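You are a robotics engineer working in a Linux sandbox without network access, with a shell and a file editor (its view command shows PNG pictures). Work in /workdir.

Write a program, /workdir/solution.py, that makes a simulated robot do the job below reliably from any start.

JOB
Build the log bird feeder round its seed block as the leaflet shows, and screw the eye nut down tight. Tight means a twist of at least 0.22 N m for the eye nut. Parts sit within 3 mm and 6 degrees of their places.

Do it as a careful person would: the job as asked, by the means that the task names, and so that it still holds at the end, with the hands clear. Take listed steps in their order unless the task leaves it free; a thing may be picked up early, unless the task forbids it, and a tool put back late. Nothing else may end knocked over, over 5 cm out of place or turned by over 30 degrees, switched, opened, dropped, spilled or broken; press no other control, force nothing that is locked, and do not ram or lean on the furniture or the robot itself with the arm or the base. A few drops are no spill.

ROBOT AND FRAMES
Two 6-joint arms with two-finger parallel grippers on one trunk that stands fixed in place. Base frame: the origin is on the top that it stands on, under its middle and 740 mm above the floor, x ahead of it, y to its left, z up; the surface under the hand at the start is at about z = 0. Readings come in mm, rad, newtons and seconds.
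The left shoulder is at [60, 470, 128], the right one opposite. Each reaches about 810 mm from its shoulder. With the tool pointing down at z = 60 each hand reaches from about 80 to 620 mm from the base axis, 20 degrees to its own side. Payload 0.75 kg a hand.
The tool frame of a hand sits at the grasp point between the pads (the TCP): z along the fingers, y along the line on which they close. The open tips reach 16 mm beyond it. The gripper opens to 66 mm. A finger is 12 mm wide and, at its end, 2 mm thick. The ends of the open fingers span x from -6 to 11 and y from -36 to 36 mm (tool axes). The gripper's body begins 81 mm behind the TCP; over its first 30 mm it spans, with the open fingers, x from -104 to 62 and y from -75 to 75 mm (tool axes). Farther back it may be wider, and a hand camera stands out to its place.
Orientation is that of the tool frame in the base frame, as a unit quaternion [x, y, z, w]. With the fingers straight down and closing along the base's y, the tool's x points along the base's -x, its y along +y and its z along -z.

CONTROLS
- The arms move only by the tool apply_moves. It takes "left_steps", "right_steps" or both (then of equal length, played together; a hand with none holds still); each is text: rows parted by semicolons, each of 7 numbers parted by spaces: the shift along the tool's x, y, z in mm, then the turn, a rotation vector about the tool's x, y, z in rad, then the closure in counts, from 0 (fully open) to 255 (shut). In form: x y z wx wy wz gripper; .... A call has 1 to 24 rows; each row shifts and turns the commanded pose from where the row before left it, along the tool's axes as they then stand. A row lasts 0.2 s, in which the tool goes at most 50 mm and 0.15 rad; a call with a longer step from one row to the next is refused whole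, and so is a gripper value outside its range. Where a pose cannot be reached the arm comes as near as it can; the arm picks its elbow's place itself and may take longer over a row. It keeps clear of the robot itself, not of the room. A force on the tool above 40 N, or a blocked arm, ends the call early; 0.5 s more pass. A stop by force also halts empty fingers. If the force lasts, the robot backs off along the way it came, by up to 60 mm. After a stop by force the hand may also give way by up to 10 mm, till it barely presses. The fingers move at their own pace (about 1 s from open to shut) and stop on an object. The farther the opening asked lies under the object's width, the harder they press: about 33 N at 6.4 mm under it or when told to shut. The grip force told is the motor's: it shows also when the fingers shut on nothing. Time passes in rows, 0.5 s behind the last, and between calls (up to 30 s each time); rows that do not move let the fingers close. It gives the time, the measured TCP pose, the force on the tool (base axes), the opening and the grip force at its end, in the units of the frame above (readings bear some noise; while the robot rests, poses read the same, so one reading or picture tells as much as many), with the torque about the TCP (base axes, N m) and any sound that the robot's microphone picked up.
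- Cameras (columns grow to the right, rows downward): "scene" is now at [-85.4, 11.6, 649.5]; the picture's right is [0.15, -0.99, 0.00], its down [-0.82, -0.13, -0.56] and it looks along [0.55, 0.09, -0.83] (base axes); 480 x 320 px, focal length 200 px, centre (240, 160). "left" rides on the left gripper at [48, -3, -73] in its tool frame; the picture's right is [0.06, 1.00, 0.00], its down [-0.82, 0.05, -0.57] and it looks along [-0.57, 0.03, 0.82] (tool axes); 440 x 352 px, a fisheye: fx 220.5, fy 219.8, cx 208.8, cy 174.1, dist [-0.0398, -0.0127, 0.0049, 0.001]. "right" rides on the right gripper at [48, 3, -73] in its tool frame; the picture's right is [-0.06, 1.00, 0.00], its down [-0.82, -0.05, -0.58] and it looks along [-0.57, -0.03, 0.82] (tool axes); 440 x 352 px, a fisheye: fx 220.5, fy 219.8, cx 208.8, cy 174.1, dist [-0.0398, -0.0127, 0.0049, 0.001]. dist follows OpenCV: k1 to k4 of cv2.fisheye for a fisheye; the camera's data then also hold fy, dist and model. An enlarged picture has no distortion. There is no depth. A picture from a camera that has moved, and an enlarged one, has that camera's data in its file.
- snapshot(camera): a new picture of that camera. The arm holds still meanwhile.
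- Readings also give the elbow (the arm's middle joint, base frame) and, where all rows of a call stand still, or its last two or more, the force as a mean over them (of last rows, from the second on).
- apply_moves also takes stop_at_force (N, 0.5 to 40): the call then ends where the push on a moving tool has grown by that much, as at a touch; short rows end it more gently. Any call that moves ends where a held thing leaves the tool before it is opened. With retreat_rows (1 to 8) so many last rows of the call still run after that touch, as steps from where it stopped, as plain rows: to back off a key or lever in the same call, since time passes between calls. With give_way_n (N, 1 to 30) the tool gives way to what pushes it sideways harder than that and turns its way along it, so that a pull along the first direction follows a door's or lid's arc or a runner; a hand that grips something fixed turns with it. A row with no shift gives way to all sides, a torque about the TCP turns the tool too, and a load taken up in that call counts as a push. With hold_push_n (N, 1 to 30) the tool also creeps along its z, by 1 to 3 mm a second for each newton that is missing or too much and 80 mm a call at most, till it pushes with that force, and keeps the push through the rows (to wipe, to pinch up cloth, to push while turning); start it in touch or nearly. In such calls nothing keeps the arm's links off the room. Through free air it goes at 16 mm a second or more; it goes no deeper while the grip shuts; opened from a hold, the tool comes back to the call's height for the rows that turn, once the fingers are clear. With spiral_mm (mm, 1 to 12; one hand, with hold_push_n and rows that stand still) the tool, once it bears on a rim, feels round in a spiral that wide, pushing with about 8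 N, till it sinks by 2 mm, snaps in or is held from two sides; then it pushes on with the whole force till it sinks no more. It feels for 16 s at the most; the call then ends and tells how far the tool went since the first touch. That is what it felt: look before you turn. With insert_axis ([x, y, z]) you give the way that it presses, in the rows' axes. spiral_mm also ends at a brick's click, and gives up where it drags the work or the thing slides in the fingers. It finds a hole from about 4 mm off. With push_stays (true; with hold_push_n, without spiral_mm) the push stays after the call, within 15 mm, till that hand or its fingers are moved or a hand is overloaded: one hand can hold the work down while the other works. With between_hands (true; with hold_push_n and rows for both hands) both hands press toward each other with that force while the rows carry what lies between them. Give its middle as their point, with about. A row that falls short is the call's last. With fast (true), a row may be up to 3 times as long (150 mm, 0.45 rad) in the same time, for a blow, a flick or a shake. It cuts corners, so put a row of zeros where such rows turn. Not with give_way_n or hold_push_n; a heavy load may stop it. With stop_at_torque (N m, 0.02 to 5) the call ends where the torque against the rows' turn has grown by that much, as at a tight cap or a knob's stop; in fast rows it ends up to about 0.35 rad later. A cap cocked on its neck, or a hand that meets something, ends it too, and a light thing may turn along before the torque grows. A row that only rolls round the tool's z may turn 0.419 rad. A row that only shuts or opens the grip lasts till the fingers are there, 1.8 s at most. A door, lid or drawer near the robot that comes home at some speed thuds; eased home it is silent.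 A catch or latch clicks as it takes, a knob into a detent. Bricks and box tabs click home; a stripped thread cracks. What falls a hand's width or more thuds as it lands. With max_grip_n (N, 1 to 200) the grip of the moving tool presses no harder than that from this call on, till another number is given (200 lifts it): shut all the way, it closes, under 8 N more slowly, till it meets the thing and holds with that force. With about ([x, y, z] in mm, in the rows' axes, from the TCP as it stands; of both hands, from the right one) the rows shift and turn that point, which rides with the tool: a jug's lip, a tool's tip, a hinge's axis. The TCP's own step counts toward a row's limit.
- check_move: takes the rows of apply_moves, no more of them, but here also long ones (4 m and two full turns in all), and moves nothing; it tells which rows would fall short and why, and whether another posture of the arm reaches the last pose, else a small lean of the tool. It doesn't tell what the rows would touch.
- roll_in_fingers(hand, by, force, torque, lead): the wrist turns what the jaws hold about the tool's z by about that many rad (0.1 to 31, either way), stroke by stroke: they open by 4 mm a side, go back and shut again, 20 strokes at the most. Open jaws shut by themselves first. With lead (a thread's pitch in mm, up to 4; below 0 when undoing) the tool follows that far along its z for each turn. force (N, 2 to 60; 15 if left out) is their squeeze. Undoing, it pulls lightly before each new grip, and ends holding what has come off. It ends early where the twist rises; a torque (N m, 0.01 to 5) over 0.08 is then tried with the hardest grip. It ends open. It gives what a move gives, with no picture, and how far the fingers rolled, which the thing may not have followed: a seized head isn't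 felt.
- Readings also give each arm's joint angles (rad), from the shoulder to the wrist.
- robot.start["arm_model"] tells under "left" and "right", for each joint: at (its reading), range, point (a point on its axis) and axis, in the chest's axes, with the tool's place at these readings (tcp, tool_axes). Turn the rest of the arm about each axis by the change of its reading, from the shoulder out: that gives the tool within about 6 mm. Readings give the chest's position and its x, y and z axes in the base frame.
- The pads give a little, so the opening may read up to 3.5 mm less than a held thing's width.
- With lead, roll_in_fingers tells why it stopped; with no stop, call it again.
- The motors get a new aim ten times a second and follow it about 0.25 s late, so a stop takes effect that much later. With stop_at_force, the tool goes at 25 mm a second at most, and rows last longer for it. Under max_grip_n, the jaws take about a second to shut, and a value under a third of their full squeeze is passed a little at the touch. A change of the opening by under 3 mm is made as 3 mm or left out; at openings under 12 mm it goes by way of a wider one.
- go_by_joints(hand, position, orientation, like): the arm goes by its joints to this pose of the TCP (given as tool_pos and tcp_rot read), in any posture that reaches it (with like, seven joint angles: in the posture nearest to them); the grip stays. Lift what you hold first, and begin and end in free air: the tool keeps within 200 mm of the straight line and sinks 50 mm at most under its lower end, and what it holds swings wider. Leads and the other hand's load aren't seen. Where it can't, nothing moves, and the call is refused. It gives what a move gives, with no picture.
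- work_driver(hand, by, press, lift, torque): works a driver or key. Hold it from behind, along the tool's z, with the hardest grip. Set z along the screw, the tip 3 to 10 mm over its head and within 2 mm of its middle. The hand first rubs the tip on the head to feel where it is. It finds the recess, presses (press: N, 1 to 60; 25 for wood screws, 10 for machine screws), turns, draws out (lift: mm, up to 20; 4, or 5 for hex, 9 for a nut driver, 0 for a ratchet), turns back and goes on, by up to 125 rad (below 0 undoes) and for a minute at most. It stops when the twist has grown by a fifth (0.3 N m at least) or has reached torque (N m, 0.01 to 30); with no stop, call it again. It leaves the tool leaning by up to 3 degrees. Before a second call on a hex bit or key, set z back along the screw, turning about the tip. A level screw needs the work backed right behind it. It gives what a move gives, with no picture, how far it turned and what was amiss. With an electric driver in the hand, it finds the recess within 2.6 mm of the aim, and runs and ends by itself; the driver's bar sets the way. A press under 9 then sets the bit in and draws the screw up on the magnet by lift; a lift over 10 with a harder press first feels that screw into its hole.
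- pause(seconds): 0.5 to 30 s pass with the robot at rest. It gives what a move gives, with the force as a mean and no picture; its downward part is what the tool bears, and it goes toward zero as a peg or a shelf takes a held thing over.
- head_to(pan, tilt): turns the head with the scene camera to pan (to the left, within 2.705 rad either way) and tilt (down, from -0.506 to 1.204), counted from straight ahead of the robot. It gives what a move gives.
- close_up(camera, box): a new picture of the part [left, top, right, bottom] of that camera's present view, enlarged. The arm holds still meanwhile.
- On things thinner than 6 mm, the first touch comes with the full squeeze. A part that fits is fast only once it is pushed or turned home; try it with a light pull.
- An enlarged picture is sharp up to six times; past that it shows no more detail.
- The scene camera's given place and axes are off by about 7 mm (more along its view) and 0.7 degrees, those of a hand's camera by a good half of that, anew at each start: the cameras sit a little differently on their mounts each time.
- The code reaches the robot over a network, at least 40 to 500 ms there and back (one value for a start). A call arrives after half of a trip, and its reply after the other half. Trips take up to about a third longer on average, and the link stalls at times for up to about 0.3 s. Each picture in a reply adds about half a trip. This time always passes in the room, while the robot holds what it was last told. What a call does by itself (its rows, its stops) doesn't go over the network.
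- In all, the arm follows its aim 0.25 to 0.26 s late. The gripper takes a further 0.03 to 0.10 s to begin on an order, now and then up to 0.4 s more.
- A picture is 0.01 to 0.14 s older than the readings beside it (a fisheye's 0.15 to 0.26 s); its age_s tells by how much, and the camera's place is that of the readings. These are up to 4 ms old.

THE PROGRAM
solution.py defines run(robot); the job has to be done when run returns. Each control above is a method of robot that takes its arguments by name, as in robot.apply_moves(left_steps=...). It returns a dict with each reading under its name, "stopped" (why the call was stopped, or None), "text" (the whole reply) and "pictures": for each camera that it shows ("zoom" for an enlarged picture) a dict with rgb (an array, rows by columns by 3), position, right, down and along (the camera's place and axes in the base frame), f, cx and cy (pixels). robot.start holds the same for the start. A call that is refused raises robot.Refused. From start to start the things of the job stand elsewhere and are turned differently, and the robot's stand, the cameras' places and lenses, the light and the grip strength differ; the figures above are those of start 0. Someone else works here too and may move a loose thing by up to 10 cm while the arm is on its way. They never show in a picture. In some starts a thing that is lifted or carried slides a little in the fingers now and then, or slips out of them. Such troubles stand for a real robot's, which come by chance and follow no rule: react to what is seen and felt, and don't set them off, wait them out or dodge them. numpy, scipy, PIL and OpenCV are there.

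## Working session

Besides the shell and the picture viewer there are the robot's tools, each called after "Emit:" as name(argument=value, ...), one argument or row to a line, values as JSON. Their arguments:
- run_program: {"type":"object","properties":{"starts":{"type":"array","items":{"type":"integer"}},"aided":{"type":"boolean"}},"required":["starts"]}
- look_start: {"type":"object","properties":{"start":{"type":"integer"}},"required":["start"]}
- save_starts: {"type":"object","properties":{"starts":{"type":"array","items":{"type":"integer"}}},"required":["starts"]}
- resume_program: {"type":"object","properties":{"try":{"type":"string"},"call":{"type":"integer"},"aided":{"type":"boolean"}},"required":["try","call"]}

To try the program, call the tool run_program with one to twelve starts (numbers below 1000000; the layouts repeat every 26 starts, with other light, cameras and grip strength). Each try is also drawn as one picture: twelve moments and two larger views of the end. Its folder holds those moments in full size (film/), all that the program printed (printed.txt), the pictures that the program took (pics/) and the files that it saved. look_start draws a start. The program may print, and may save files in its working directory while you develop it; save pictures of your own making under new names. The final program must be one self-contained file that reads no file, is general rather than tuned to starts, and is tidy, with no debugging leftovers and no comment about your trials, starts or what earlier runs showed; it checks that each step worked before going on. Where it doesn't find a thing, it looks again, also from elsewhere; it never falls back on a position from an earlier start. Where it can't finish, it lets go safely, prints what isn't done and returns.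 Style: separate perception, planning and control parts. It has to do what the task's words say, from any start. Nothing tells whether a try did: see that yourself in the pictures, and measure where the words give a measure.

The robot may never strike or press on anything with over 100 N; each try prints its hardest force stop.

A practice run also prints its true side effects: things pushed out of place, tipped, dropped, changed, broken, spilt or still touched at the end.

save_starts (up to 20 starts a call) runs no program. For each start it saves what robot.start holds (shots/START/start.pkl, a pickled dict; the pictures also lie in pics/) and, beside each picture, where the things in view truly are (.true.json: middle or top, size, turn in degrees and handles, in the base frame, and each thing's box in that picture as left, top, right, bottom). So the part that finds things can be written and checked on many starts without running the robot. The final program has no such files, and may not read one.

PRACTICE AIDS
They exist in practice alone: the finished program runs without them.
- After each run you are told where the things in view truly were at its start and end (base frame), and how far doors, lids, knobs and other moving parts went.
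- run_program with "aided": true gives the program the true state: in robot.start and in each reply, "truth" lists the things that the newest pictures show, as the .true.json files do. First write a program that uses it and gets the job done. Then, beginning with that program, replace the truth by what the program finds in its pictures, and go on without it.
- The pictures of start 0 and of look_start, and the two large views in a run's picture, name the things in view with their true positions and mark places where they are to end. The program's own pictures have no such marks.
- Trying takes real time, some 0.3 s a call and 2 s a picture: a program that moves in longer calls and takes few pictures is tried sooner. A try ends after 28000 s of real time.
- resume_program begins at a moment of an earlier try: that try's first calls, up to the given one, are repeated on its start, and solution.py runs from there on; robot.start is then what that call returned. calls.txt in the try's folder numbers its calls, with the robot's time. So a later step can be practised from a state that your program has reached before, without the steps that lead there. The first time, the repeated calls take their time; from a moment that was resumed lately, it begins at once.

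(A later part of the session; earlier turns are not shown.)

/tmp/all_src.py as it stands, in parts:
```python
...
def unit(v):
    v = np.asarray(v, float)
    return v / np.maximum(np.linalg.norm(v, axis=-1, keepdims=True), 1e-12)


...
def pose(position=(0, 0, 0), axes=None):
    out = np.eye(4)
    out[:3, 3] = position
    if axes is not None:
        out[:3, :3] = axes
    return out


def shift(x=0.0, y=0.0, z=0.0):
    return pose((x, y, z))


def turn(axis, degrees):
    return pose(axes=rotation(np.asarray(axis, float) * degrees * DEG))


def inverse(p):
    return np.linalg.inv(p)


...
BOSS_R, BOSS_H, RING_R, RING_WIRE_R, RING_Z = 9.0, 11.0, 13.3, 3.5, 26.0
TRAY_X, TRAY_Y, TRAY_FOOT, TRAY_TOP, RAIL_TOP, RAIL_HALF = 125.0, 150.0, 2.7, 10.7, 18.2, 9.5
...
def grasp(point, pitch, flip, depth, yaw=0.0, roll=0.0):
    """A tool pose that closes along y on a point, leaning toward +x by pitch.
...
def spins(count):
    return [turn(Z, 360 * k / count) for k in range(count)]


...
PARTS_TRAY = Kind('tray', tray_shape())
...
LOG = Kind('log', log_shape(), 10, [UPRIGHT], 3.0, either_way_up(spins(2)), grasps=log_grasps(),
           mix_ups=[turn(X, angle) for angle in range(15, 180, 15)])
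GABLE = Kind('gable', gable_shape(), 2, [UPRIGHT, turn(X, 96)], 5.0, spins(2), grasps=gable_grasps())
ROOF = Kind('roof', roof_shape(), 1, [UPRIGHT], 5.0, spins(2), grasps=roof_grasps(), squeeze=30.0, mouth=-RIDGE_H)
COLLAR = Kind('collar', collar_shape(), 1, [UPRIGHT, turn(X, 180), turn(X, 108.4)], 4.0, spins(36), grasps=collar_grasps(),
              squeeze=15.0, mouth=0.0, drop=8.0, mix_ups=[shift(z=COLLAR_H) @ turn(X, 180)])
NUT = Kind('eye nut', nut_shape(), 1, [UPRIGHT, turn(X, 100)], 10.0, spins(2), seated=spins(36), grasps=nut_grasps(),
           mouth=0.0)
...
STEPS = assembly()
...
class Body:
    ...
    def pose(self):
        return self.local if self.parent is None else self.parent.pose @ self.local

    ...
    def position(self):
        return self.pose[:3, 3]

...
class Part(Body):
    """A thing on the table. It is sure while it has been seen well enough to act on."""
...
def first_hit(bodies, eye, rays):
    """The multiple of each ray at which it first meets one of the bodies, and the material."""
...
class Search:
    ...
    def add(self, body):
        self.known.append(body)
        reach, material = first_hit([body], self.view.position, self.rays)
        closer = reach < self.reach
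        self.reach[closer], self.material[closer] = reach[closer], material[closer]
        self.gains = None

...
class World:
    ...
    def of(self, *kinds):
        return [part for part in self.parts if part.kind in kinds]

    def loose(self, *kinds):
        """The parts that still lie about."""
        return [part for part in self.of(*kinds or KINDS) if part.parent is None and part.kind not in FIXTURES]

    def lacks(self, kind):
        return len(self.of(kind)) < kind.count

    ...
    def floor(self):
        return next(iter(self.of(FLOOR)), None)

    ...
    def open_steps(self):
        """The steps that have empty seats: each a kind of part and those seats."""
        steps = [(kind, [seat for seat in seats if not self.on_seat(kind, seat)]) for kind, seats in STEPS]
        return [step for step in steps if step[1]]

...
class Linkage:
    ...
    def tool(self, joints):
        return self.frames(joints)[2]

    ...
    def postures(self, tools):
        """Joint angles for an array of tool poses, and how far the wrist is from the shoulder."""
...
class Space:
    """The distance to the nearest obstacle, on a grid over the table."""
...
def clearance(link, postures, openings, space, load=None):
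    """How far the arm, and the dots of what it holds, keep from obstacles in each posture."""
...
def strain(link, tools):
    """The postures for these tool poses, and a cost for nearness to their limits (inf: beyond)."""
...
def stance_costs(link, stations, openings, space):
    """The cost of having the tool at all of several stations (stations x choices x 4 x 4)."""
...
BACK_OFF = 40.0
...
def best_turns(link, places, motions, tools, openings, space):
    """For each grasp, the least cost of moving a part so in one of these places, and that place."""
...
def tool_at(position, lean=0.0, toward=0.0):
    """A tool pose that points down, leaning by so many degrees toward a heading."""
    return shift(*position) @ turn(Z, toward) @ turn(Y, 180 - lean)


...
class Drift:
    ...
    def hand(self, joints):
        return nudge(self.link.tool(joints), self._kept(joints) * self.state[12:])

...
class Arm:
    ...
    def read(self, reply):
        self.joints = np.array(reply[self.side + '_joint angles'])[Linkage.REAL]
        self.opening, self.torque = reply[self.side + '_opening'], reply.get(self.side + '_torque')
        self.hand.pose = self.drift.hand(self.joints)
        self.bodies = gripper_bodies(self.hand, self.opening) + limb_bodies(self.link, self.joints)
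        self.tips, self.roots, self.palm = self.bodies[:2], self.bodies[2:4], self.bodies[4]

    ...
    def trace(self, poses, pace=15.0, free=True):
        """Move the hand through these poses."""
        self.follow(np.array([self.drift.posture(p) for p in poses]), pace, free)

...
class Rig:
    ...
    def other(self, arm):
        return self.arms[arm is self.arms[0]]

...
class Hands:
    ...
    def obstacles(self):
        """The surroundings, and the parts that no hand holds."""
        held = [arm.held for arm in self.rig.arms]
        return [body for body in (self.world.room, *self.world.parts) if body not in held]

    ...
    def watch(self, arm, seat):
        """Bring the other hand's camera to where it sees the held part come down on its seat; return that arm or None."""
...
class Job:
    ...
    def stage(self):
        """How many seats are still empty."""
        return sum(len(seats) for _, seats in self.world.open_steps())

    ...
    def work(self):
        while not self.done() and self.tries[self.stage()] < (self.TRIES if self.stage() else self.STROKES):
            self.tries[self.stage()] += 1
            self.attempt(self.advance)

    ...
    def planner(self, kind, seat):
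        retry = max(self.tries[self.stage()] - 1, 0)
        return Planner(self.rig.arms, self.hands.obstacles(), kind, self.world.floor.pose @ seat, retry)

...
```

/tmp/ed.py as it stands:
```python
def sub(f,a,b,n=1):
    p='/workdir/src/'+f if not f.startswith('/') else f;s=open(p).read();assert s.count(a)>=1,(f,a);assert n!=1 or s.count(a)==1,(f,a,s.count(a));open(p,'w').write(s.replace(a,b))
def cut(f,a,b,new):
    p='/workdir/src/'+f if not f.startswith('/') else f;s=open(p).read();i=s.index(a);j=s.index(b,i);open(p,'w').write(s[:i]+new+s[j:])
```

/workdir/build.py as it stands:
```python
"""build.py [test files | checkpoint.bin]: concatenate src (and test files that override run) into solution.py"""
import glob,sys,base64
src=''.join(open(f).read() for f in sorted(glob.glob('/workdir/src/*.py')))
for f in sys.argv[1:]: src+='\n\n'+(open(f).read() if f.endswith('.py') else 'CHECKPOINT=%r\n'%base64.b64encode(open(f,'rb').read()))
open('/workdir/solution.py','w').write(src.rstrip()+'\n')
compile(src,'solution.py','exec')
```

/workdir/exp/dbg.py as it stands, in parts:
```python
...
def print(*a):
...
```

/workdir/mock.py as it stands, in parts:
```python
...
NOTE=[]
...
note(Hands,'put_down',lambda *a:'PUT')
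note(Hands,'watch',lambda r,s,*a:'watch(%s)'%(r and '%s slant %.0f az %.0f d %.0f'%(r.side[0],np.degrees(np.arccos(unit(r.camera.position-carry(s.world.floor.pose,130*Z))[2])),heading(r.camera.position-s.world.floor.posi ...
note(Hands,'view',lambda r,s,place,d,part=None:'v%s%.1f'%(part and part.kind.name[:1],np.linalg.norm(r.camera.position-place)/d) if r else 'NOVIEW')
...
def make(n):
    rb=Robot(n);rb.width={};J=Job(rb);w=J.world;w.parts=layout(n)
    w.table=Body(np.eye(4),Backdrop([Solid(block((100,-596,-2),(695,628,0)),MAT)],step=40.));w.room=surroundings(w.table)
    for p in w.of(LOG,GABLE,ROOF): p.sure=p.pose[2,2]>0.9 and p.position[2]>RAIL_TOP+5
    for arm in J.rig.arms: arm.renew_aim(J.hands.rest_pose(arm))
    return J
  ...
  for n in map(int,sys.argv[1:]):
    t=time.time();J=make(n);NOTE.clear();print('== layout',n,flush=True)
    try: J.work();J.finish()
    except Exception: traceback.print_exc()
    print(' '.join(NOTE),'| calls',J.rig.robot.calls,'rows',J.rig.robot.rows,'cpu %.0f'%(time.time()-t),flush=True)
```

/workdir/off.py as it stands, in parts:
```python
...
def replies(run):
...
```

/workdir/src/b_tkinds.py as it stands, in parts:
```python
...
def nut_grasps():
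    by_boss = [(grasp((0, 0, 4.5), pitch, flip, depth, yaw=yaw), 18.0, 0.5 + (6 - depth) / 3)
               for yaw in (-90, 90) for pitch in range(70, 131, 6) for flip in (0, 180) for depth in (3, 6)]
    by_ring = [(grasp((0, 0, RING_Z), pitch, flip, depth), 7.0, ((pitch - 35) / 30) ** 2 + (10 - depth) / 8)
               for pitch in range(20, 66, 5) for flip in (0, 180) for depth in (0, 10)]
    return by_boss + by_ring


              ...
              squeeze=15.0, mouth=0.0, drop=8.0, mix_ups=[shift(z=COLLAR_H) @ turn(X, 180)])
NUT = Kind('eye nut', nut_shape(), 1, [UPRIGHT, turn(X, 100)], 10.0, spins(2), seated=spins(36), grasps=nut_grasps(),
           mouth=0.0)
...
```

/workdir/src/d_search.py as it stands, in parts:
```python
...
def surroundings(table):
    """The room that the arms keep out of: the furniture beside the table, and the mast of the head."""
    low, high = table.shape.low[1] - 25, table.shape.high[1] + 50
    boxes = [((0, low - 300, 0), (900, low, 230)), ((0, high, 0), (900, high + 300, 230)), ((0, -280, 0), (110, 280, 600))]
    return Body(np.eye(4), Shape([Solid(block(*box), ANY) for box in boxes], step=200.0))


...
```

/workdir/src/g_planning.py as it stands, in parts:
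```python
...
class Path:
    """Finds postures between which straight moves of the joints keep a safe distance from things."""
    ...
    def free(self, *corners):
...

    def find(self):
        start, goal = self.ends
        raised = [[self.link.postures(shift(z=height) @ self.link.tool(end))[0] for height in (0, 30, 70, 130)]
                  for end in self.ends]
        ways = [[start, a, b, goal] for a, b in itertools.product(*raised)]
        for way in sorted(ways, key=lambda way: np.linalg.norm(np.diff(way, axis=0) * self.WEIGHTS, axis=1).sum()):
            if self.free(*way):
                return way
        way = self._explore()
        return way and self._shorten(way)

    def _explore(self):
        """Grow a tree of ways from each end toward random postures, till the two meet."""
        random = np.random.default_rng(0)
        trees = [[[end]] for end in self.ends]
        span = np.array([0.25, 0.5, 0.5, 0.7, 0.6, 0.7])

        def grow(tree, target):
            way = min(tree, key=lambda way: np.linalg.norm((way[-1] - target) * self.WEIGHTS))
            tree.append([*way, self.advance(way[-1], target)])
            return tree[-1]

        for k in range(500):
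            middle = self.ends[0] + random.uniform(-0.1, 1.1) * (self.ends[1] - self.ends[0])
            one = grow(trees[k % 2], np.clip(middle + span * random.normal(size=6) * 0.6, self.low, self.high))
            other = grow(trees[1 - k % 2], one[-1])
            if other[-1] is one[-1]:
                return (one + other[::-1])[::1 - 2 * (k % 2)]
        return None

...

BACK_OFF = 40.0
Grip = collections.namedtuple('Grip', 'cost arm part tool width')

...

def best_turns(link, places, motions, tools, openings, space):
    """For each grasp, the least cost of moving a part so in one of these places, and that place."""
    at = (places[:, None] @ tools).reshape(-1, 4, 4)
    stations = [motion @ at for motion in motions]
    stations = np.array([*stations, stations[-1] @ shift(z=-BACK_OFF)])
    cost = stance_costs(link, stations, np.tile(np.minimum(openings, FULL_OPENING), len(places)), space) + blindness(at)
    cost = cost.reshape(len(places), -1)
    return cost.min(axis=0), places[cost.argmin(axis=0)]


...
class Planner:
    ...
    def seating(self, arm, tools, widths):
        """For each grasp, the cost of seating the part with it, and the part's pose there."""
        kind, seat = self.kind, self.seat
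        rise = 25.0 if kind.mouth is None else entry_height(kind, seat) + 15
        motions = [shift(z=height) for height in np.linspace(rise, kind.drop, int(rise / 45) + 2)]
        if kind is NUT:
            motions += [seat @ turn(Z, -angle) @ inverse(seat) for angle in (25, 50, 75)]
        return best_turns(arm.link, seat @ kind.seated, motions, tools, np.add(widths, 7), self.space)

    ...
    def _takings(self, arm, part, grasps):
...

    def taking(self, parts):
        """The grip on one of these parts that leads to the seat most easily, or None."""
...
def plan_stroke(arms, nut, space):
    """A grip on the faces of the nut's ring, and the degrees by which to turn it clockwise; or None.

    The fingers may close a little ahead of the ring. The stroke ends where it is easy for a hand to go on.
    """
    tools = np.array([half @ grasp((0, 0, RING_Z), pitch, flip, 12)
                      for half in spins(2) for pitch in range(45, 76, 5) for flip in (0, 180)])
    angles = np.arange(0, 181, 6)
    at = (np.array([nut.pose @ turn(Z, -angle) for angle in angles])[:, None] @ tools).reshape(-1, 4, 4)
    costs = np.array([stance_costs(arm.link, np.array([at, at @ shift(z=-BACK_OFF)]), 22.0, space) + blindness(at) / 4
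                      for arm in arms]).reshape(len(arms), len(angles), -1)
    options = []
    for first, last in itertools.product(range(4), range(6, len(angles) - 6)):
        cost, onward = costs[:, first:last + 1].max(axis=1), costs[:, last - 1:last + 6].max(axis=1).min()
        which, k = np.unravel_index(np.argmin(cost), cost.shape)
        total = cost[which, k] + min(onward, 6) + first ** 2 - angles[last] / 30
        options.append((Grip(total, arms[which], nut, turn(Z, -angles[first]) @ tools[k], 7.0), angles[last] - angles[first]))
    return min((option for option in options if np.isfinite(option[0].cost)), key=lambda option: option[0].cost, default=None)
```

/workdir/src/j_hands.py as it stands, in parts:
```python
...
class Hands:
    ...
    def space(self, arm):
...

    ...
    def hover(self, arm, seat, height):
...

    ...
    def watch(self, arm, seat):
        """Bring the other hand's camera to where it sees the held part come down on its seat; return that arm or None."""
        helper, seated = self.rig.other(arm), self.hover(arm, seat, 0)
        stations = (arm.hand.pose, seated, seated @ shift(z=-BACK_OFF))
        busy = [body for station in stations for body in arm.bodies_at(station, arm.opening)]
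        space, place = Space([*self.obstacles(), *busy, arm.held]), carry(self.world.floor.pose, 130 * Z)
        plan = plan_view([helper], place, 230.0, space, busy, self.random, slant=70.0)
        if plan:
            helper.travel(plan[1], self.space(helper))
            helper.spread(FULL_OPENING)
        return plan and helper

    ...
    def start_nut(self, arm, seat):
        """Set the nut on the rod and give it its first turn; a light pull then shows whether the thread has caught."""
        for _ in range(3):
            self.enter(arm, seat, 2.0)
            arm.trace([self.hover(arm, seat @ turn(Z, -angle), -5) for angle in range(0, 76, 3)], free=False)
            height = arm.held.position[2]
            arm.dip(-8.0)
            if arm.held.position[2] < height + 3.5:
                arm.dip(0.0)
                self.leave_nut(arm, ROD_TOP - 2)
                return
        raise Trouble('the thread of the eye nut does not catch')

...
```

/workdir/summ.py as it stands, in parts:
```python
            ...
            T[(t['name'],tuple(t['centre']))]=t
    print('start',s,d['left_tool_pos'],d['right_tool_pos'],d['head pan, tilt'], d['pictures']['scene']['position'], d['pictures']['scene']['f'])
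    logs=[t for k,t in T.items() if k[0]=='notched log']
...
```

```bash
cd /workdir; python3 - <<'EOF'
import re
s=open('mock.py').read()
s=s.replace("    for p in w.of(LOG,GABLE,ROOF): p.sure","""    tray=w.of(PARTS_TRAY)[0]
    if w.lacks(COLLAR): w.parts.append(Part(COLLAR,tray.pose@shift(88,-60,TRAY_TOP)))
    if w.lacks(NUT): w.parts.append(Part(NUT,tray.pose@shift(88,20,TRAY_TOP)@turn(Z,n*50)@NUT.rests[1]))
    for p in w.of(LOG,GABLE,ROOF): p.sure""")
open('mock.py','w').write(s)
EOF
cat > t31.py <<'EOF'
import mock,dev
from mock import *
class Stop(Exception): pass
_pv=dev.plan_view
def pv(arms,place,distance,space,blockers,random,slant=30):
    if slant==30: return _pv(arms,place,distance,space,blockers,random)
    arm=arms[0];print('holder',J.rig.other(arm).hand.pose[:3,2:].T,'floor',J.world.floor.pose[:2,[0,3]].T)
    for lean in range(30,76,15):
      for flip in (0,180):
        turns=np.array([tool_at((0,0,0),lean,t)@turn(Z,flip) for t in range(0,360,20)])
        camera,tools=arm.camera.local,turns.copy()
        gaze=unit(camera[:3,2]-0.3*camera[:3,1])*distance
        tools[:,:3,3]=place-turns[:,:3,:3]@(camera[:3,3]+gaze);back=turns[:,:3,:3]@-gaze
        post,c=strain(arm.link,tools);g=clearance(arm.link,post,66,space);b=first_hit(blockers,place,back)[0]<1
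        ok=np.isfinite(c)
        print(lean,flip,'slant %.0f'%np.degrees(np.arccos(unit(back)[0,2])),[(t*20,round(c[t],1),round(g[t]),int(b[t])) for t in np.flatnonzero(ok).tolist()].__repr__().replace('np.float64',''))
    raise Stop
dev.plan_view=pv
for n in map(int,sys.argv[1:]):
    J=make(n);w=J.world
    for kind,seats in STEPS[:7]:
        for s in seats:
            p=w.loose(kind)[0];p.parent,p.local,p.sure=w.floor,s,True
    try: J.work()
    except Stop: pass
EOF
python3 t31.py 2 9
```

```text
holder [[  0.59  -0.02  -0.81]
 [438.46  12.3  238.02]] floor [[  0.03   1.  ]
 [447.    12.  ]]
30 0 slant 48 [(0, (2.1), -53, 1), (20, (0.0), -38, 0), (40, (0.0), -19, 0), (60, (0.0), -13, 0), (80, (0.0), 5, 0), (100, (0.9), 19, 0)]
30 180 slant 12 [(20, (0.8), -42, 1), (40, (0.7), -36, 1), (60, (1.4), -15, 1), (80, (0.7), -15, 1)]
45 0 slant 63 [(0, (0.0), -89, 1), (20, (0.0), -58, 0), (40, (0.0), -4, 0), (60, (0.0), 15, 0), (80, (0.0), 23, 0), (100, (0.0), 29, 0)]
45 180 slant 27 [(0, (0.1), -58, 1), (20, (0.0), -34, 1), (40, (0.0), -16, 1), (60, (0.0), -12, 0), (80, (0.0), -3, 0), (100, (0.0), 11, 0)]
60 0 slant 78 [(0, (0.0), -117, 0), (20, (0.0), -84, 0), (40, (0.5), -16, 0), (60, (1.5), 11, 0), (80, (0.0), 26, 0), (100, (0.0), 23, 0)]
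60 180 slant 42 [(0, (0.0), -96, 1), (20, (0.0), -63, 0), (40, (0.3), 3, 1), (60, (0.8), 11, 0), (80, (0.0), 21, 0), (100, (0.0), 36, 0)]
75 0 slant 93 [(0, (0.0), -146, 0), (20, (0.0), -113, 0), (40, (0.0), -85, 0), (60, (0.0), 27, 0), (80, (0.0), 46, 0), (100, (0.0), 46, 0), (120, (1.9), 23, 0)]
75 180 slant 57 [(0, (0.0), -131, 1), (20, (0.0), -96, 0), (40, (0.0), -23, 0), (60, (0.0), 10, 0), (80, (0.0), 22, 0), (100, (0.0), 20, 0), (120, (3.1), 14, 0)]
holder [[  0.41   0.01  -0.91]
 [411.92 -54.13 239.65]] floor [[ -0.02   1.  ]
 [419.   -54.  ]]
30 0 slant 48 [(260, (1.2), 9, 0), (280, (0.0), 0, 0), (300, (0.0), -12, 0), (320, (0.0), -25, 0), (340, (0.1), -48, 0)]
30 180 slant 12 [(280, (1.4), -13, 1), (320, (0.6), -33, 1)]
45 0 slant 63 [(0, (0.6), -103, 0), (260, (0.0), 29, 0), (280, (0.0), 21, 0), (300, (0.0), 17, 0), (320, (0.0), -23, 0), (340, (0.0), -79, 0)]
45 180 slant 27 [(0, (2.4), -66, 1), (260, (0.0), 7, 0), (280, (0.0), -4, 0), (300, (1.7), -3, 1), (320, (0.0), -16, 1), (340, (0.0), -61, 1)]
60 0 slant 78 [(0, (0.0), -147, 0), (240, (1.6), 12, 0), (260, (0.0), 23, 0), (280, (0.0), 24, 0), (320, (0.0), -51, 0), (340, (0.0), -122, 0)]
60 180 slant 42 [(0, (0.0), -127, 1), (260, (0.0), 34, 0), (280, (0.0), 22, 0), (300, (2.1), 24, 0), (320, (0.0), -44, 0), (340, (0.0), -100, 0)]
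75 0 slant 93 [(0, (0.0), -171, 0), (240, (0.4), 24, 0), (260, (0.0), 46, 0), (280, (0.0), 46, 0), (300, (1.7), 3, 0), (320, (0.0), -75, 0), (340, (0.0), -145, 0)]
75 180 slant 57 [(0, (0.0), -161, 0), (240, (1.2), 13, 0), (260, (0.0), 20, 0), (280, (0.0), 21, 0), (300, (0.0), 9, 0), (320, (0.0), -70, 0), (340, (0.0), -134, 0)]
```

```bash
cd /workdir; sed -i 's/place, 230.0, space, busy, self.random, slant=70.0/place, 260.0, space, busy, self.random, slant=62.0/' src/j_hands.py
export OMP_NUM_THREADS=1 OPENBLAS_NUM_THREADS=1; (timeout 570 python3 mock.py 17 2 5 0 1 3 4 6 7 8 10 12 14 > /tmp/mA.txt 2>&1 & timeout 570 python3 mock.py 9 11 13 15 16 18 19 20 21 22 23 24 25 > /tmp/mB.txt 2>&1; wait); cat /tmp/mA.txt /tmp/mB.txt | uniq -c | grep -v "is built" | cut -c8-190 | paste -s | sed 's/\t== /\n/g'
```

```text
 == layout 17	 Not done. Still to be put in place: 1 x eye nut; then the eye nut has to be tightened.	 vs1.3 Hlog Hlog watch(r slant 57 az -79 d 260) vc1.3 ve1.3 PUT ve1.3 PUT ve1.3 PUT ve1.3 PUT ve1.3 PUT ve1.3 PUT ve1.3 PUT ve1.3 PUT ve1.3 PUT ve1.3 PUT ve1.3 PUT ve1.3 PUT | calls 4	 == layout 2	 Trouble: no hand reaches the eye nut	 Not done: the eye nut is not tight.	 vs1.3 Hlog Hlog watch(r slant 57 az -79 d 260) vc1.3 ve1.3 Heye ve1.3 ve1.3 ve1.3 ve1.3 ve1.3 ve1.3 ve1.3 ve1.3 ve1.3 ve1.3 ve1.3 ve1.3 ve1.3 ve1.3 ve1.3 ve1.3 ve1.3 ve1.3 ve1.3 ve1.	 == layout 5	 Not done. Still to be put in place: 1 x eye nut; then the eye nut has to be tightened.	 vs1.3 Hlog Hlog Hlog vg1.0 Hgab watch(r slant 63 az -81 d 260) vc1.3 ve1.3 PUT ve1.3 PUT ve1.3 PUT ve1.3 PUT ve1.3 PUT ve1.3 PUT ve1.3 PUT ve1.3 PUT ve1.3 PUT ve1.3 PUT ve1.3 PUT ve1	 == layout 0	 Not done. Still to be put in place: 1 x eye nut; then the eye nut has to be tightened.	 vs1.3 Hlog Hlog Hgab watch(r slant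 57 az -79 d 260) vc1.3 ve1.3 PUT ve1.3 PUT ve1.3 PUT ve1.3 PUT ve1.3 PUT ve1.3 PUT ve1.3 PUT ve1.3 PUT ve1.3 PUT ve1.3 PUT ve1.3 PUT ve1.3 PUT | ca	 == layout 1	 Trouble: no hand reaches the eye nut	 Not done: the eye nut is not tight.	 vs1.3 Hlog Hroo watch(l slant 63 az 81 d 260) vc1.3 ve1.3 Heye ve1.3 ve1.3 ve1.3 ve1.3 ve1.3 ve1.3 ve1.3 ve1.3 ve1.3 ve1.3 ve1.3 ve1.3 ve1.3 ve1.3 ve1.3 ve1.3 ve1.3 ve1.3 ve1.3 ve1.3	 == layout 3	 Trouble: no hand reaches the eye nut	 Not done: the eye nut is not tight.	 vs1.3 Hlog Hlog watch(r slant 57 az -79 d 260) vc1.3 ve1.3 ve1.3 ve1.3 ve1.3 ve1.3 ve1.3 ve1.3 ve1.3 ve1.3 ve1.3 ve1.3 ve1.3 ve1.3 ve1.3 ve1.3 ve1.3 ve1.3 ve1.3 ve1.3 ve1.3 ve1.3 ve1	 == layout 4	 Not done. Still to be put in place: 1 x eye nut; then the eye nut has to be tightened.	 vs1.3 Hlog Hlog watch(r slant 57 az -119 d 260) vc1.3 ve1.3 PUT ve1.3 PUT ve1.3 PUT ve1.3 PUT ve1.3 PUT ve1.3 PUT ve1.3 PUT ve1.3 PUT ve1.3 PUT ve1.3 PUT ve1.3 PUT ve1.3 PUT | calls 	 == layout 6	 Trouble: no hand reaches the eye nut	 Not done: the eye nut is not tight.	 vs1.3 vl1.0 Hlog Hlog watch(r slant 63 az -81 d 260) vc1.3 ve1.3 ve1.3 ve1.3 ve1.3 ve1.3 ve1.3 ve1.3 ve1.3 ve1.3 ve1.3 ve1.3 ve1.3 ve1.3 ve1.3 ve1.3 ve1.3 ve1.3 ve1.3 ve1.3 ve1.3 ve1	 == layout 7	 Trouble: no free path for the right arm	 Trouble: no hand reaches the eye nut	 Not done: the eye nut is not tight.	 vs1.3 vl1.0 vl1.0 vl1.0 PUT vr1.0 PUT vr1.0 Hroo watch(l slant 57 az 99 d 260) vc1.3 ve1.3 Heye ve1.3 ve1.3 ve1.3 ve1.3 ve1.3 ve1.3 ve1.3 ve1.3 ve1.3 ve1.3 ve1.3 ve1.3 ve1.3 ve1.3 ve	 == layout 8	 vs1.3 Hlog Hlog Hlog watch(r slant 57 az -79 d 260) vc1.3 ve1.3 Heye | calls 394 rows 3177 cpu 26	 == layout 10	 Trouble: no hand reaches the eye nut	 Not done: the eye nut is not tight.	 vs1.3 Hlog Hlog watch(r slant 57 az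 -79 d 260) vc1.3 ve1.3 PUT ve1.3 ve1.3 ve1.3 ve1.3 ve1.3 ve1.3 ve1.3 ve1.3 ve1.3 ve1.3 ve1.3 ve1.3 ve1.3 ve1.3 ve1.3 ve1.3 ve1.3 ve1.3 ve1.3 ve1.3	 == layout 12	 Trouble: no free path for the left arm	 Not done. Still to be put in place: 2 x log, 2 x log, 2 x log, 2 x log, 2 x log, 2 x gable, 1 x roof, 1 x collar, 1 x eye nut; then the eye nut has to be tightened.	 vs1.3 | calls 21 rows 156 cpu 35	 == layout 14	 Trouble: no hand reaches the eye nut	 Not done: the eye nut is not tight.	 vs1.3 Hlog Hlog watch(r slant 57 az -79 d 260) vc1.3 ve1.3 ve1.3 ve1.3 ve1.3 ve1.3 ve1.3 ve1.3 ve1.3 ve1.3 ve1.3 ve1.3 ve1.3 ve1.3 ve1.3 ve1.3 ve1.3 ve1.3 ve1.3 ve1.3 ve1.3 ve1.3 ve1	 == layout 9	 Trouble: no hand reaches the eye nut	 Not done: the eye nut is not tight.	 vs1.3 PUT vr1.0 PUT vr1.0 PUT vr1.0 PUT vr1.0 Hroo watch(l slant 63 az 81 d 260) vc1.3 ve1.3 Heye ve1.3 ve1.3 ve1.3 ve1.3 ve1.3 ve1.3 ve1.3 ve1.3 ve1.3 ve1.3 ve1.3 ve1.3 ve1.3 ve1.3 	 == layout 11	 Trouble: no hand reaches the eye nut	 Not done: the eye nut is not tight.	 vs1.3 vl1.0 Hlog Hlog Hlog vg1.0 watch(r slant 57 az -99 d 260) vc1.3 ve1.3 Heye ve1.3 ve1.3 ve1.3 ve1.3 ve1.3 ve1.3 ve1.3 ve1.3 ve1.3 ve1.3 ve1.3 ve1.3 ve1.3 ve1.3 ve1.3 ve1.3 ve1.3	 == layout 13	 Not done. Still to be put in place: 1 x eye nut; then the eye nut has to be tightened.	 vs1.3 Hlog Hlog watch(r slant 57 az -79 d 260) vc1.3 ve1.3 PUT ve1.3 PUT ve1.3 PUT ve1.3 PUT ve1.3 PUT ve1.3 PUT ve1.3 PUT ve1.3 PUT ve1.3 PUT ve1.3 PUT ve1.3 PUT ve1.3 PUT | calls 4	 == layout 15	 vs1.3 vl1.0 Hroo watch(l slant 63 az 101 d 260) vc1.3 ve1.3 Heye | calls 387 rows 3121 cpu 20	 == layout 16	 Trouble: no free path for the left arm	 Trouble: no hand reaches the eye nut	 Not done: the eye nut is not tight.	 vs1.3 Hlog Hlog watch(r slant 57 az -79 d 260) vc1.3 ve1.3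 ve1.3 ve1.3 ve1.3 ve1.3 ve1.3 ve1.3 ve1.3 ve1.3 ve1.3 ve1.3 ve1.3 ve1.3 ve1.3 ve1.3 ve1.3 ve1.3 ve1.3 ve1.3 ve1.3 ve1.3 ve1	 == layout 18	 Trouble: no hand reaches the eye nut	 Not done: the eye nut is not tight.	 vs1.3 Hlog Hlog watch(r slant 57 az -79 d 260) vc1.3 ve1.3 ve1.3 ve1.3 ve1.3 ve1.3 ve1.3 ve1.3 ve1.3 ve1.3 ve1.3 ve1.3 ve1.3 ve1.3 ve1.3 ve1.3 ve1.3 ve1.3 ve1.3 ve1.3 ve1.3 ve1.3 ve1	 == layout 19	 Trouble: no hand reaches the eye nut	 Not done: the eye nut is not tight.	 vs1.3 Hroo watch(l slant 57 az 79 d 260) vc1.3 ve1.3 Heye ve1.3 ve1.3 ve1.3 ve1.3 ve1.3 ve1.3 ve1.3 ve1.3 ve1.3 ve1.3 ve1.3 ve1.3 ve1.3 ve1.3 ve1.3 ve1.3 ve1.3 ve1.3 ve1.3 ve1.3 ve1.	 == layout 20	 Trouble: no free path for the left arm	 vs1.3 vs1.3 Hlog watch(r slant 63 az -81 d 260) vc1.3 ve1.3 Heye | calls 383 rows 3081 cpu 27	 == layout 21	 Trouble: no hand reaches the eye nut	 Not done: the eye nut is not tight.	 vs1.3 Hlog Hlog Hgab watch(r slant 57 az -79 d 260) vc1.3 ve1.3 ve1.3 ve1.3 ve1.3 ve1.3 ve1.3 ve1.3 ve1.3 ve1.3 ve1.3 ve1.3 ve1.3 ve1.3 ve1.3 ve1.3 ve1.3 ve1.3 ve1.3 ve1.3 ve1.3 ve1.	 == layout 22	 Trouble: no hand reaches the eye nut	 Not done: the eye nut is not tight.	 vs1.3 Hlog Hlog watch(r slant 57 az -79 d 260) vc1.3 ve1.3 ve1.3 ve1.3 ve1.3 ve1.3 ve1.3 ve1.3 ve1.3 ve1.3 ve1.3 ve1.3 ve1.3 ve1.3 ve1.3 ve1.3 ve1.3 ve1.3 ve1.3 ve1.3 ve1.3 ve1.3 ve1	 == layout 23	 Trouble: no free path for the left arm	 Not done. Still to be put in place: 2 x log, 2 x log, 2 x log, 2 x log, 2 x log, 2 x gable, 1 x roof, 1 x collar, 1 x eye nut; then the eye nut has to be tightened.	 vs1.3 | calls 22 rows 169 cpu 39	 == layout 24	 Trouble: no hand reaches the eye nut	 Not done: the eye nut is not tight.	 vs1.3 vl1.0 Hlog Hlog Hlog Hgab watch(r slant 63 az -81 d 260) vc1.3 ve1.3 PUT ve1.3 ve1.3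 ve1.3 ve1.3 ve1.3 ve1.3 ve1.3 ve1.3 ve1.3 ve1.3 ve1.3 ve1.3 ve1.3 ve1.3 ve1.3 ve1.3 ve1.3 v	 == layout 25	 Trouble: no hand reaches the eye nut	 Not done: the eye nut is not tight.	 vs1.3 vl1.0 Hlog Hlog watch(r slant 63 az -81 d 260) vc1.3 ve1.3 ve1.3 ve1.3 ve1.3 ve1.3 ve1.3 ve1.3 ve1.3 ve1.3 ve1.3 ve1.3 ve1.3 ve1.3 ve1.3 ve1.3 ve1.3 ve1.3 ve1.3 ve1.3 ve1.3 ve1
```

```bash
cd /workdir; cat > t32.py <<'EOF'
import mock,dev
from mock import *
def built(n,steps):
    J=make(n);w=J.world
    for kind,seats in STEPS[:steps]:
        for s in seats:
            p=w.loose(kind)[0];p.parent,p.local,p.sure=w.floor,s,True
    return J
if __name__=='__main__':
  for n in map(int,sys.argv[1:]):
    J=built(n,10);w=J.world;nut=w.of(NUT)[0];print('layout',n,w.floor.position[:2])
    for room in (True,False):
        sp=Space([b for b in J.hands.obstacles() if b is not nut and (room or b is not w.room)])
        tools=np.array([half@grasp((0,0,RING_Z),pitch,flip,12) for half in spins(2) for pitch in range(45,76,5) for flip in (0,180)])
        at=(np.array([pose(nut.position)@turn(Z,-a) for a in range(0,180,6)])[:,None]@tools).reshape(-1,4,4)
        for arm in J.rig.arms:
            c=stance_costs(arm.link,np.array([at,at@shift(z=-BACK_OFF)]),22.,sp).reshape(30,-1).min(axis=1)
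            print(' ',room,arm.side[0],''.join('.' if not np.isfinite(x) else str(min(int(x),9)) for x in c))
EOF
python3 t32.py 2 3 9 8
```

```text
layout 2 [447.  12.]
  True l ...2.0000000000000001........1
  True r ..........2000000000000000....
  False l 000000000000000000001.......00
  False r 00........20000000000000000000
layout 3 [423.  61.]
  True l ....000000000000000001........
  True r ...........0000000000004......
  False l 0000000000000000000001....0000
  False r ...........0000000000000000001
layout 9 [419. -54.]
  True l ........0000000000002.........
  True r .........000000000000000001...
  False l .00000000000000000002.........
  False r 00000....000000000000000000000
layout 8 [490.  38.]
  True l 00000000000000000001........00
  True r .............0000000000000000.
  False l 00000000000000000001........00
  False r .............00000000000000002
```

```bash
cd /workdir; ls runs/041_start54 | grep -v "^L\|^look\|^cp_\|^S0\|^explore\|^survey" ; ls runs/041_start54/film; grep -n "fallen short" -B4 runs/041_start54/log.txt | cut -c1-260 | head -12
```

```text
calls.txt
film
film.png
log.txt
pics
printed.txt
replies.pkl
solution.py
00_0s.png
01_43s.png
02_84s.png
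03_146s.png
04_215s.png
05_302s.png
06_428s.png
07_592s.png
08_775s.png
09_954s.png
10_1119s.png
11_1265s.png
303-explore collar [533.5 -29.4  20. ] left [515.3  69.3 155.8 -79.1 -43.8 178.2]
304-  L137 c776 l share 0.72/1655 hand [-0.5 -0.1 -0.1 -0.2 -0.1 -0.1] fl [ 0.2 -0.7 -0.1]  
305-  -> [(array([278.6, -17.2,   0. , 101.4,   0.2,   0. ]), False)]
306-  !! 780 apply_moves None | 
307:PRINT c780 Trouble: the right arm has fallen short
--
310-rack[518,-264,0,180,0,0] | loor[532,-30,1,-85,0,0] | flet[302,30,0,11,0,0] | tray[519,274,0,-3,0,0] |  nut?[633,392,24,-23,4,105]
311-survey c 789
312-rack[518,-264,0,180,0,0] | loor[532,-30,1,-85,0,0] | flet[302,30,0,11,0,0] | tray[519,274,0,-3,0,0] |  nut?[633,392,24,-23,3,105]
313-  !! 797 apply_moves None | 
314:PRINT c797 Trouble: the right arm has fallen short
--
```

```bash
cd /workdir; python3 - <<'EOF'
from off import *
R=replies('041_start54')
for n in (779,780,796,797):
    c,k,r=R[n];print(n,c,r['right_tool_pos'],r['right_elbow'],r['right_joint angles'],r['left_tool_pos'])
print([l for l in R[780][2]['text'].split('\n') if not l.startswith(('left','right','truth'))])
EOF
python3 -c "
import cv2
im=cv2.imread('/workdir/runs/041_start54/film/10_1119s.png');print(im.shape);cv2.imwrite('/workdir/m.png',im)"
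```

```text
779 apply_moves [273.5, -149.4, 304.4] [72.1, -423.9, 430.0] [1.319, -0.04, 0.0, 1.52, -0.689, 1.553, -1.026] [287.8, 477.3, 297.6]
780 apply_moves [110.1, -10.5, 273.4] [30.0, -357.0, 411.0] [1.827, 0.195, 0.0, 1.463, -0.988, 1.442, -1.323] [287.6, 477.3, 297.4]
796 apply_moves [138.6, 73.6, 327.0] [19.9, -284.0, 367.1] [1.784, 0.476, 0.0, 1.058, -1.304, 1.457, -0.393] [286.1, 477.9, 297.5]
797 apply_moves [134.3, 76.4, 329.2] [17.9, -283.0, 367.0] [1.791, 0.48, 0.0, 1.052, -1.318, 1.45, -0.393] [286.1, 477.9, 297.5]
['t: 1166.8', 'chest position: [0.2, 0.1, 128.1]', 'chest axes: [[1.0, 0.0, 0.0], [0.0, 1.0, 0.0], [0.0, 0.0, 1.0]]', 'head pan, tilt: [-0.002, 0.899]']
(400, 640, 3)
```

View /workdir/m.png

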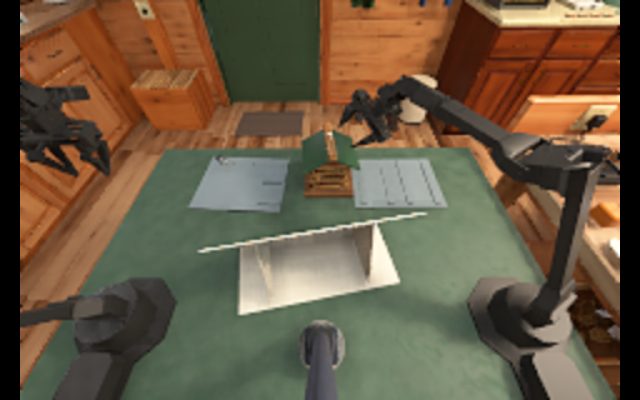

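```bash
cd /workdir; sed -i 's/((0, -280, 0), (110, 280, 600))/((0, -60, 0), (70, 60, 600))/' src/d_search.py
python3 - <<'EOF'
s=open('/workdir/mock.py').read()
s=s.replace("""    t=time.time();J=make(n);NOTE.clear();print('== layout',n,flush=True)""","""    t=time.time();J=make(n);NOTE.clear();dev.print=lambda x:NOTE.append('OK' if 'is built' in x else 'FAIL' if 'Not done' in x else '['+x[9:32]+'@%d]'%J.stage())""")
s=s.replace("""    print(' '.join(NOTE),'| calls',J.rig.robot.calls,'rows',J.rig.robot.rows,'cpu %.0f'%(time.time()-t),flush=True)""","""    G=[(k,len(list(g))) for k,g in itertools.groupby(x for x in NOTE if not x.startswith(('v','watch(l','watch(r')))]
    print(n,' '.join(k+('*%d'%c)*(c>1) for k,c in G)[:150],'| cpu %.0f'%(time.time()-t),flush=True)""")
open('/workdir/mock.py','w').write(s)
EOF
cat > mockall.sh <<'EOF'
export OMP_NUM_THREADS=1 OPENBLAS_NUM_THREADS=1; cd /workdir
(timeout 570 python3 mock.py $(seq 0 2 25) > /tmp/mA.txt 2>&1 & timeout 570 python3 mock.py $(seq 1 2 25) > /tmp/mB.txt 2>&1; wait); cat /tmp/mA.txt /tmp/mB.txt | sort -n
EOF
bash mockall.sh
```

```text
0 Hlog*2 Hgab Heye OK | cpu 26
1 Hlog Heye OK | cpu 24
2 Hlog*2 Heye OK | cpu 27
3 Hlog*2 OK | cpu 26
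4 Hlog*2 Heye [no hand reaches the eye@0]*66 FAIL | cpu 47
5 Hlog*2 Hgab Heye OK | cpu 29
6 Hlog*2 OK | cpu 24
7 Hroo Heye OK | cpu 24
8 Hlog*3 Heye [no hand reaches the eye@0]*68 FAIL | cpu 48
9 Hroo Heye OK | cpu 24
10 Hlog*2 Heye OK | cpu 21
11 [no free path for the le@15] Hlog*3 Heye OK | cpu 33
12 Hlog Heye [no hand reaches the eye@0]*65 FAIL | cpu 39
13 Hlog*2 PUT*12 FAIL | cpu 28
14 Hlog*2 OK | cpu 21
15 Hroo Heye OK | cpu 20
16 Hlog*2 Heye OK | cpu 23
17 Hlog*2 Heye OK | cpu 22
18 Hlog*2 OK | cpu 20
19 Hroo Heye OK | cpu 20
20 Hlog Heye OK | cpu 21
21 Hlog*2 Hgab OK | cpu 23
22 Hlog*2 OK | cpu 23
23 Hlog*3 PUT*12 FAIL | cpu 30
24 Hlog*2 Heye OK | cpu 23
25 Hlog*2 OK | cpu 22
```

```bash
cd /workdir; sed -i 's/for room in (True,False)/for room in (True,)/' t32.py; python3 t32.py 4 8 12 13 18 23 0 5
```

```text
layout 4 [461.  55.]
  True l 000000000000000000001.....2000
  True r ............10000000000000000.
layout 8 [490.  38.]
  True l 00000000000000000001........00
  True r .............00000000000000002
layout 12 [469.   0.]
  True l 00000000000000000001.........0
  True r 00.........1000000000000000000
layout 13 [488.  57.]
  True l 00000000000000000000.......000
  True r .............1000000000000000.
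layout 18 [464.  95.]
  True l 000000000000000000001....00000
  True r .............20000000000000...
layout 23 [478.  61.]
  True l 000000000000000000002......000
  True r .............1000000000000000.
layout 0 [445.  30.]
  True l 000000000000000000000......000
  True r 0..........0000000000000000000
layout 5 [421.  46.]
  True l 0000000000000000000001....0000
  True r ..........10000000000000000000
```

```bash
cd /workdir; python3 - <<'EOF'
import sys;sys.path.insert(0,'/tmp')
from ed import *
sub('g_planning.py',"""    for first, last in itertools.product(range(4), range(6, len(angles) - 6)):
""","""    for first, last in [(first, last) for first in range(4) for last in range(first + 2, len(angles) - 6)]:
""")
EOF
cat > t33.py <<'EOF'
from t32 import *
for n in map(int,sys.argv[1:]):
    J=built(n,9);w=J.world;nut=w.of(NUT)[0];kind,seats=w.open_steps()[0];pl=J.planner(kind,seats[0])
    print('layout',n,w.floor.position[:2],'nut',nut.position,nut.pose[:3,2],'hard',pl.hardness)
    for arm in J.rig.arms:
        c=pl.seatings[arm][0];print(arm.side,'boss',np.isfinite(c[NUT.widths>10]).sum(),'ring',np.round(c[NUT.widths<10],1))
        t,_=pl._takings(arm,nut,np.arange(len(c)));print('  take boss',np.isfinite(t[NUT.widths>10]).sum(),np.round(np.sort(t)[:4],1),'ring',np.isfinite(t[NUT.widths<10]).sum())
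    g=pl.taking([nut]);print('taking',g and g.cost)
EOF
python3 t33.py 13 23 2
```

```text
layout 13 [488.  57.] nut [595.22 349.27  21.43] [-0.94 -0.3  -0.17] hard 0.7605391664896138
left boss 0 ring [inf inf inf inf inf inf inf inf inf inf 2.6 2.4 inf inf 1.2 1.2 inf inf 0.7 0.7 inf inf 1.  1.  inf inf 1.3 1.3 inf inf 1.8 1.8 inf inf inf inf inf inf inf inf]
  take boss 56 [2. 2. 2. 2.] ring 0
right boss 0 ring [inf inf inf inf inf inf inf inf inf inf inf inf inf inf inf inf inf inf inf inf inf inf inf inf inf inf inf inf inf inf inf inf inf inf inf inf inf inf inf inf]
  take boss 0 [inf inf inf inf] ring 0
taking None
layout 23 [478.  61.] nut [622.52 391.64  22.08] [-0.96  0.2  -0.19] hard 0.7103602152154791
left boss 0 ring [inf inf inf inf inf inf inf inf inf inf 2.  1.8 inf inf 0.8 0.7 inf inf 0.7 0.7 inf inf 1.  1.  inf inf 1.3 1.3 inf inf 1.8 1.8 inf inf inf inf inf inf inf inf]
  take boss 28 [1.8 1.8 1.9 1.9] ring 0
right boss 0 ring [inf inf inf inf inf inf inf inf inf inf inf inf inf inf inf inf inf inf inf inf inf inf inf inf inf inf inf inf inf inf inf inf inf inf inf inf inf inf inf inf]
  take boss 0 [inf inf inf inf] ring 0
taking None
layout 2 [447.  12.] nut [598.77 293.83  21.43] [ 0.98  0.12 -0.17] hard 0.9255213843889386
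left boss 0 ring [inf inf inf inf inf inf inf inf inf inf inf inf inf inf 1.7 1.6 inf inf 0.9 0.9 inf inf 1.  1.  inf inf 1.3 1.3 inf inf 1.8 1.8 inf inf inf inf inf inf inf inf]
  take boss 48 [2.1 2.1 2.1 2.1] ring 0
right boss 0 ring [inf inf inf inf inf inf inf inf inf inf inf inf inf inf inf inf inf inf 1.9 1.9 inf inf 1.2 1.2 inf inf 1.3 1.3 inf inf 1.8 1.8 inf inf inf inf inf inf inf inf]
  take boss 0 [inf inf inf inf] ring 0
taking 8.884721214100178
```

```bash
cd /workdir; cat > t34.py <<'EOF'
from t32 import *
J=built(13,9);w=J.world;arm=J.rig.arms[1]
G=[(p,f,d) for p in range(40,91,5) for f in (0,180) for d in (10,13)]
tools=np.array([grasp((0,0,RING_Z),*g) for g in G])
for x,y in ((488,57),(464,95),(490,95),(500,110)):
    w.floor.local=shift(x,y)@turn(Z,90);sp=Space([b for b in J.hands.obstacles() if b.shape is not NUT.shape]);seat=w.floor.pose@STEPS[-1][1][0]
    for total in (75,60,45):
        motions=[shift(z=15),np.eye(4)]+[seat@turn(Z,-a*total/3)@inverse(seat) for a in (1,2,3)]
        c,_=best_turns(arm.link,seat@np.array(spins(72)),motions,tools,np.full(len(G),14),sp)
        print(x,y,total,' '.join('%d/%d/%d:%.1f'%(*g,k) for g,k in zip(G,c) if np.isfinite(k) and g[1]==0))
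EOF
python3 t34.py
```

```text
488 57 75 
488 57 60 
488 57 45 
464 95 75 
464 95 60 
464 95 45 
490 95 75 
490 95 60 
490 95 45 
500 110 75 
500 110 60 
500 110 45 
```

```bash
cd /workdir; sed -i 's/ and g\[1\]==0//' t34.py; python3 t34.py | cut -c1-220
```

```text
488 57 75 60/180/10:6.5 60/180/13:6.1
488 57 60 55/180/10:3.0 55/180/13:3.1 60/180/10:2.5 60/180/13:2.6 65/180/10:3.6 65/180/13:3.7
488 57 45 50/180/10:2.9 50/180/13:3.1 55/180/10:2.2 55/180/13:2.2 60/180/10:2.2 60/180/13:2.2 65/180/10:3.3 65/180/13:3.3 85/180/10:6.3 85/180/13:6.3 90/180/10:7.8 90/180/13:7.8
464 95 75 
464 95 60 65/180/10:4.3 65/180/13:4.4
464 95 45 55/180/10:4.0 55/180/13:6.8 60/180/10:2.6 60/180/13:3.2 65/180/10:3.0 65/180/13:3.0 90/180/10:8.8 90/180/13:9.1
490 95 75 
490 95 60 
490 95 45 60/180/10:4.0 60/180/13:4.2 65/180/10:3.3 65/180/13:3.5 70/180/10:5.1 70/180/13:5.0
500 110 75 
500 110 60 
500 110 45 65/180/10:5.6 70/180/10:4.3 70/180/13:4.5
```

```bash
cd /workdir; python3 - <<'EOF'
import sys;sys.path.insert(0,'/tmp')
from ed import *
sub('g_planning.py','''def best_turns(link, places, motions, tools, openings, space):
    """For each grasp, the least cost of moving a part so in one of these places, and that place."""''',
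'''def best_turns(link, places, motions, tools, openings, space, further=()):
    """For each grasp, the least cost of moving a part so in one of these places, and that place.

    The further motions are not needed, but it is better if the arm can make them too.
    """''')
sub('g_planning.py',"""    cost = cost.reshape(len(places), -1)
    return cost.min(axis=0), places""","""    cost = (cost + sum(np.minimum(strain(link, motion @ at)[1], 0.7) for motion in further)).reshape(len(places), -1)
    return cost.min(axis=0), places""")
sub('g_planning.py',"""        if kind is NUT:
            motions += [seat @ turn(Z, -angle) @ inverse(seat) for angle in (25, 50, 75)]
        return best_turns(arm.link, seat @ kind.seated, motions, tools, np.add(widths, 7), self.space)""",
"""        turns = [seat @ turn(Z, -FIRST_TURN * share) @ inverse(seat) for share in (0.5, 1, 1.4, 1.8) if kind is NUT]
        return best_turns(arm.link, seat @ kind.seated, motions + turns[:2], tools, np.add(widths, 7), self.space, turns[2:])""")
sub('g_planning.py',"BACK_OFF = 40.0\n","BACK_OFF = 40.0  # mm from which a hand comes in to a part\nFIRST_TURN = 45  # degrees by which the nut has to be turned before it is let go\n")
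sub('b_tkinds.py',"for pitch in range(20, 66, 5) for flip in (0, 180) for depth in (0, 10)","for pitch in range(20, 71, 5) for flip in (0, 180) for depth in (0, 10)")
sub('b_tkinds.py',"seated=spins(36), grasps=nut_grasps()","seated=spins(60), grasps=nut_grasps()")
sub('j_hands.py',"""            arm.trace([self.hover(arm, seat @ turn(Z, -angle), -5) for angle in range(0, 76, 3)], free=False)
""","""            angles = np.arange(0, 2 * FIRST_TURN + 1, 3)
            arc = np.array([self.hover(arm, seat @ turn(Z, -angle), -5) for angle in angles])
            costs = stance_costs(arm.link, np.array([arc, arc @ shift(z=-BACK_OFF)]), arm.width + 15, self.space(arm))
            arm.trace(arc[np.logical_and.accumulate((angles <= FIRST_TURN) | np.isfinite(costs))], free=False)
""")
EOF
cat > t35.py <<'EOF'
from t32 import *
_find=Path.find
def find(s):
    t=time.time();r=_find(s)
    if r is None or time.time()-t>2: print('PATH',r is not None,'%.1fs'%(time.time()-t),s.end_gaps,s.end_places.round().tolist(),s.ends.round(2).tolist(),[f.name for f in traceback.extract_stack()[-5:-1]])
    return r
Path.find=find
for n in map(int,sys.argv[1:]):
    J=make(n);J.work()
EOF
python3 t35.py 11 12 23 | cut -c1-300
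```

```text
PATH False 2.2s [ 9.35 46.  ] [[431.0, 31.0, 82.0], [300.0, 480.0, 290.0]] [[1.02, 0.47, 1.63, -1.02, 0.53, -1.75], [-0.04, -0.37, 1.74, 0.0, 1.77, -0.04]] ['new', 'view', 'park', 'travel']
Trouble: no free path for the left arm
```

```bash
cd /workdir; python3 - <<'EOF'
import sys;sys.path.insert(0,'/tmp')
from ed import *
cut('g_planning.py',"        raised = [[self.link.postures(","        for way in sorted(ways",'''        retreats = ((0, 0), (30, 0), (70, 0), (130, 0), (30, 40), (110, 50))
        stops = [[self.link.postures(shift(z=up) @ self.link.tool(end) @ shift(z=-back))[0] for up, back in retreats]
                 for end in self.ends]
        stops = [[stop for stop in near_end if self.free(end, stop)] for end, near_end in zip(self.ends, stops)]
        ways = [[start, a, b, goal] for a, b in itertools.product(*stops)]
''')
sub('g_planning.py',"for k in range(500):","for k in range(1500):")
EOF
bash mockall.sh
```

```text
0 Hlog*2 Hgab OK | cpu 22
1 Hlog Heye OK | cpu 21
2 Hlog*2 Heye OK | cpu 21
3 Hlog*2 OK | cpu 22
4 Hlog*2 OK | cpu 21
5 Hlog*2 Hgab OK | cpu 25
6 Hlog*2 OK | cpu 23
7 Hroo OK | cpu 21
8 Hlog*3 Heye OK | cpu 27
9 Hroo Heye OK | cpu 22
10 Hlog*2 OK | cpu 24
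11 Hlog*3 OK | cpu 26
12 Hlog OK | cpu 22
13 Hlog*2 OK | cpu 22
14 Hlog*2 OK | cpu 22
15 Hroo Heye OK | cpu 19
16 Hlog*2 OK | cpu 23
17 Hlog*2 OK | cpu 23
18 Hlog*2 OK | cpu 19
19 Hroo OK | cpu 19
20 Hlog OK | cpu 19
21 Hlog*2 Hgab OK | cpu 23
22 Hlog*2 OK | cpu 23
23 Hlog*3 OK | cpu 24
24 Hlog*2 Heye OK | cpu 25
25 Hlog*2 OK | cpu 23
```

```bash
cd /workdir; python3 build.py exp/dbg.py; df -h /workdir | tail -1; du -sh runs
```

```text
/dev/vda        252G  3.4G   78G   5% /
1.3G	runs
```

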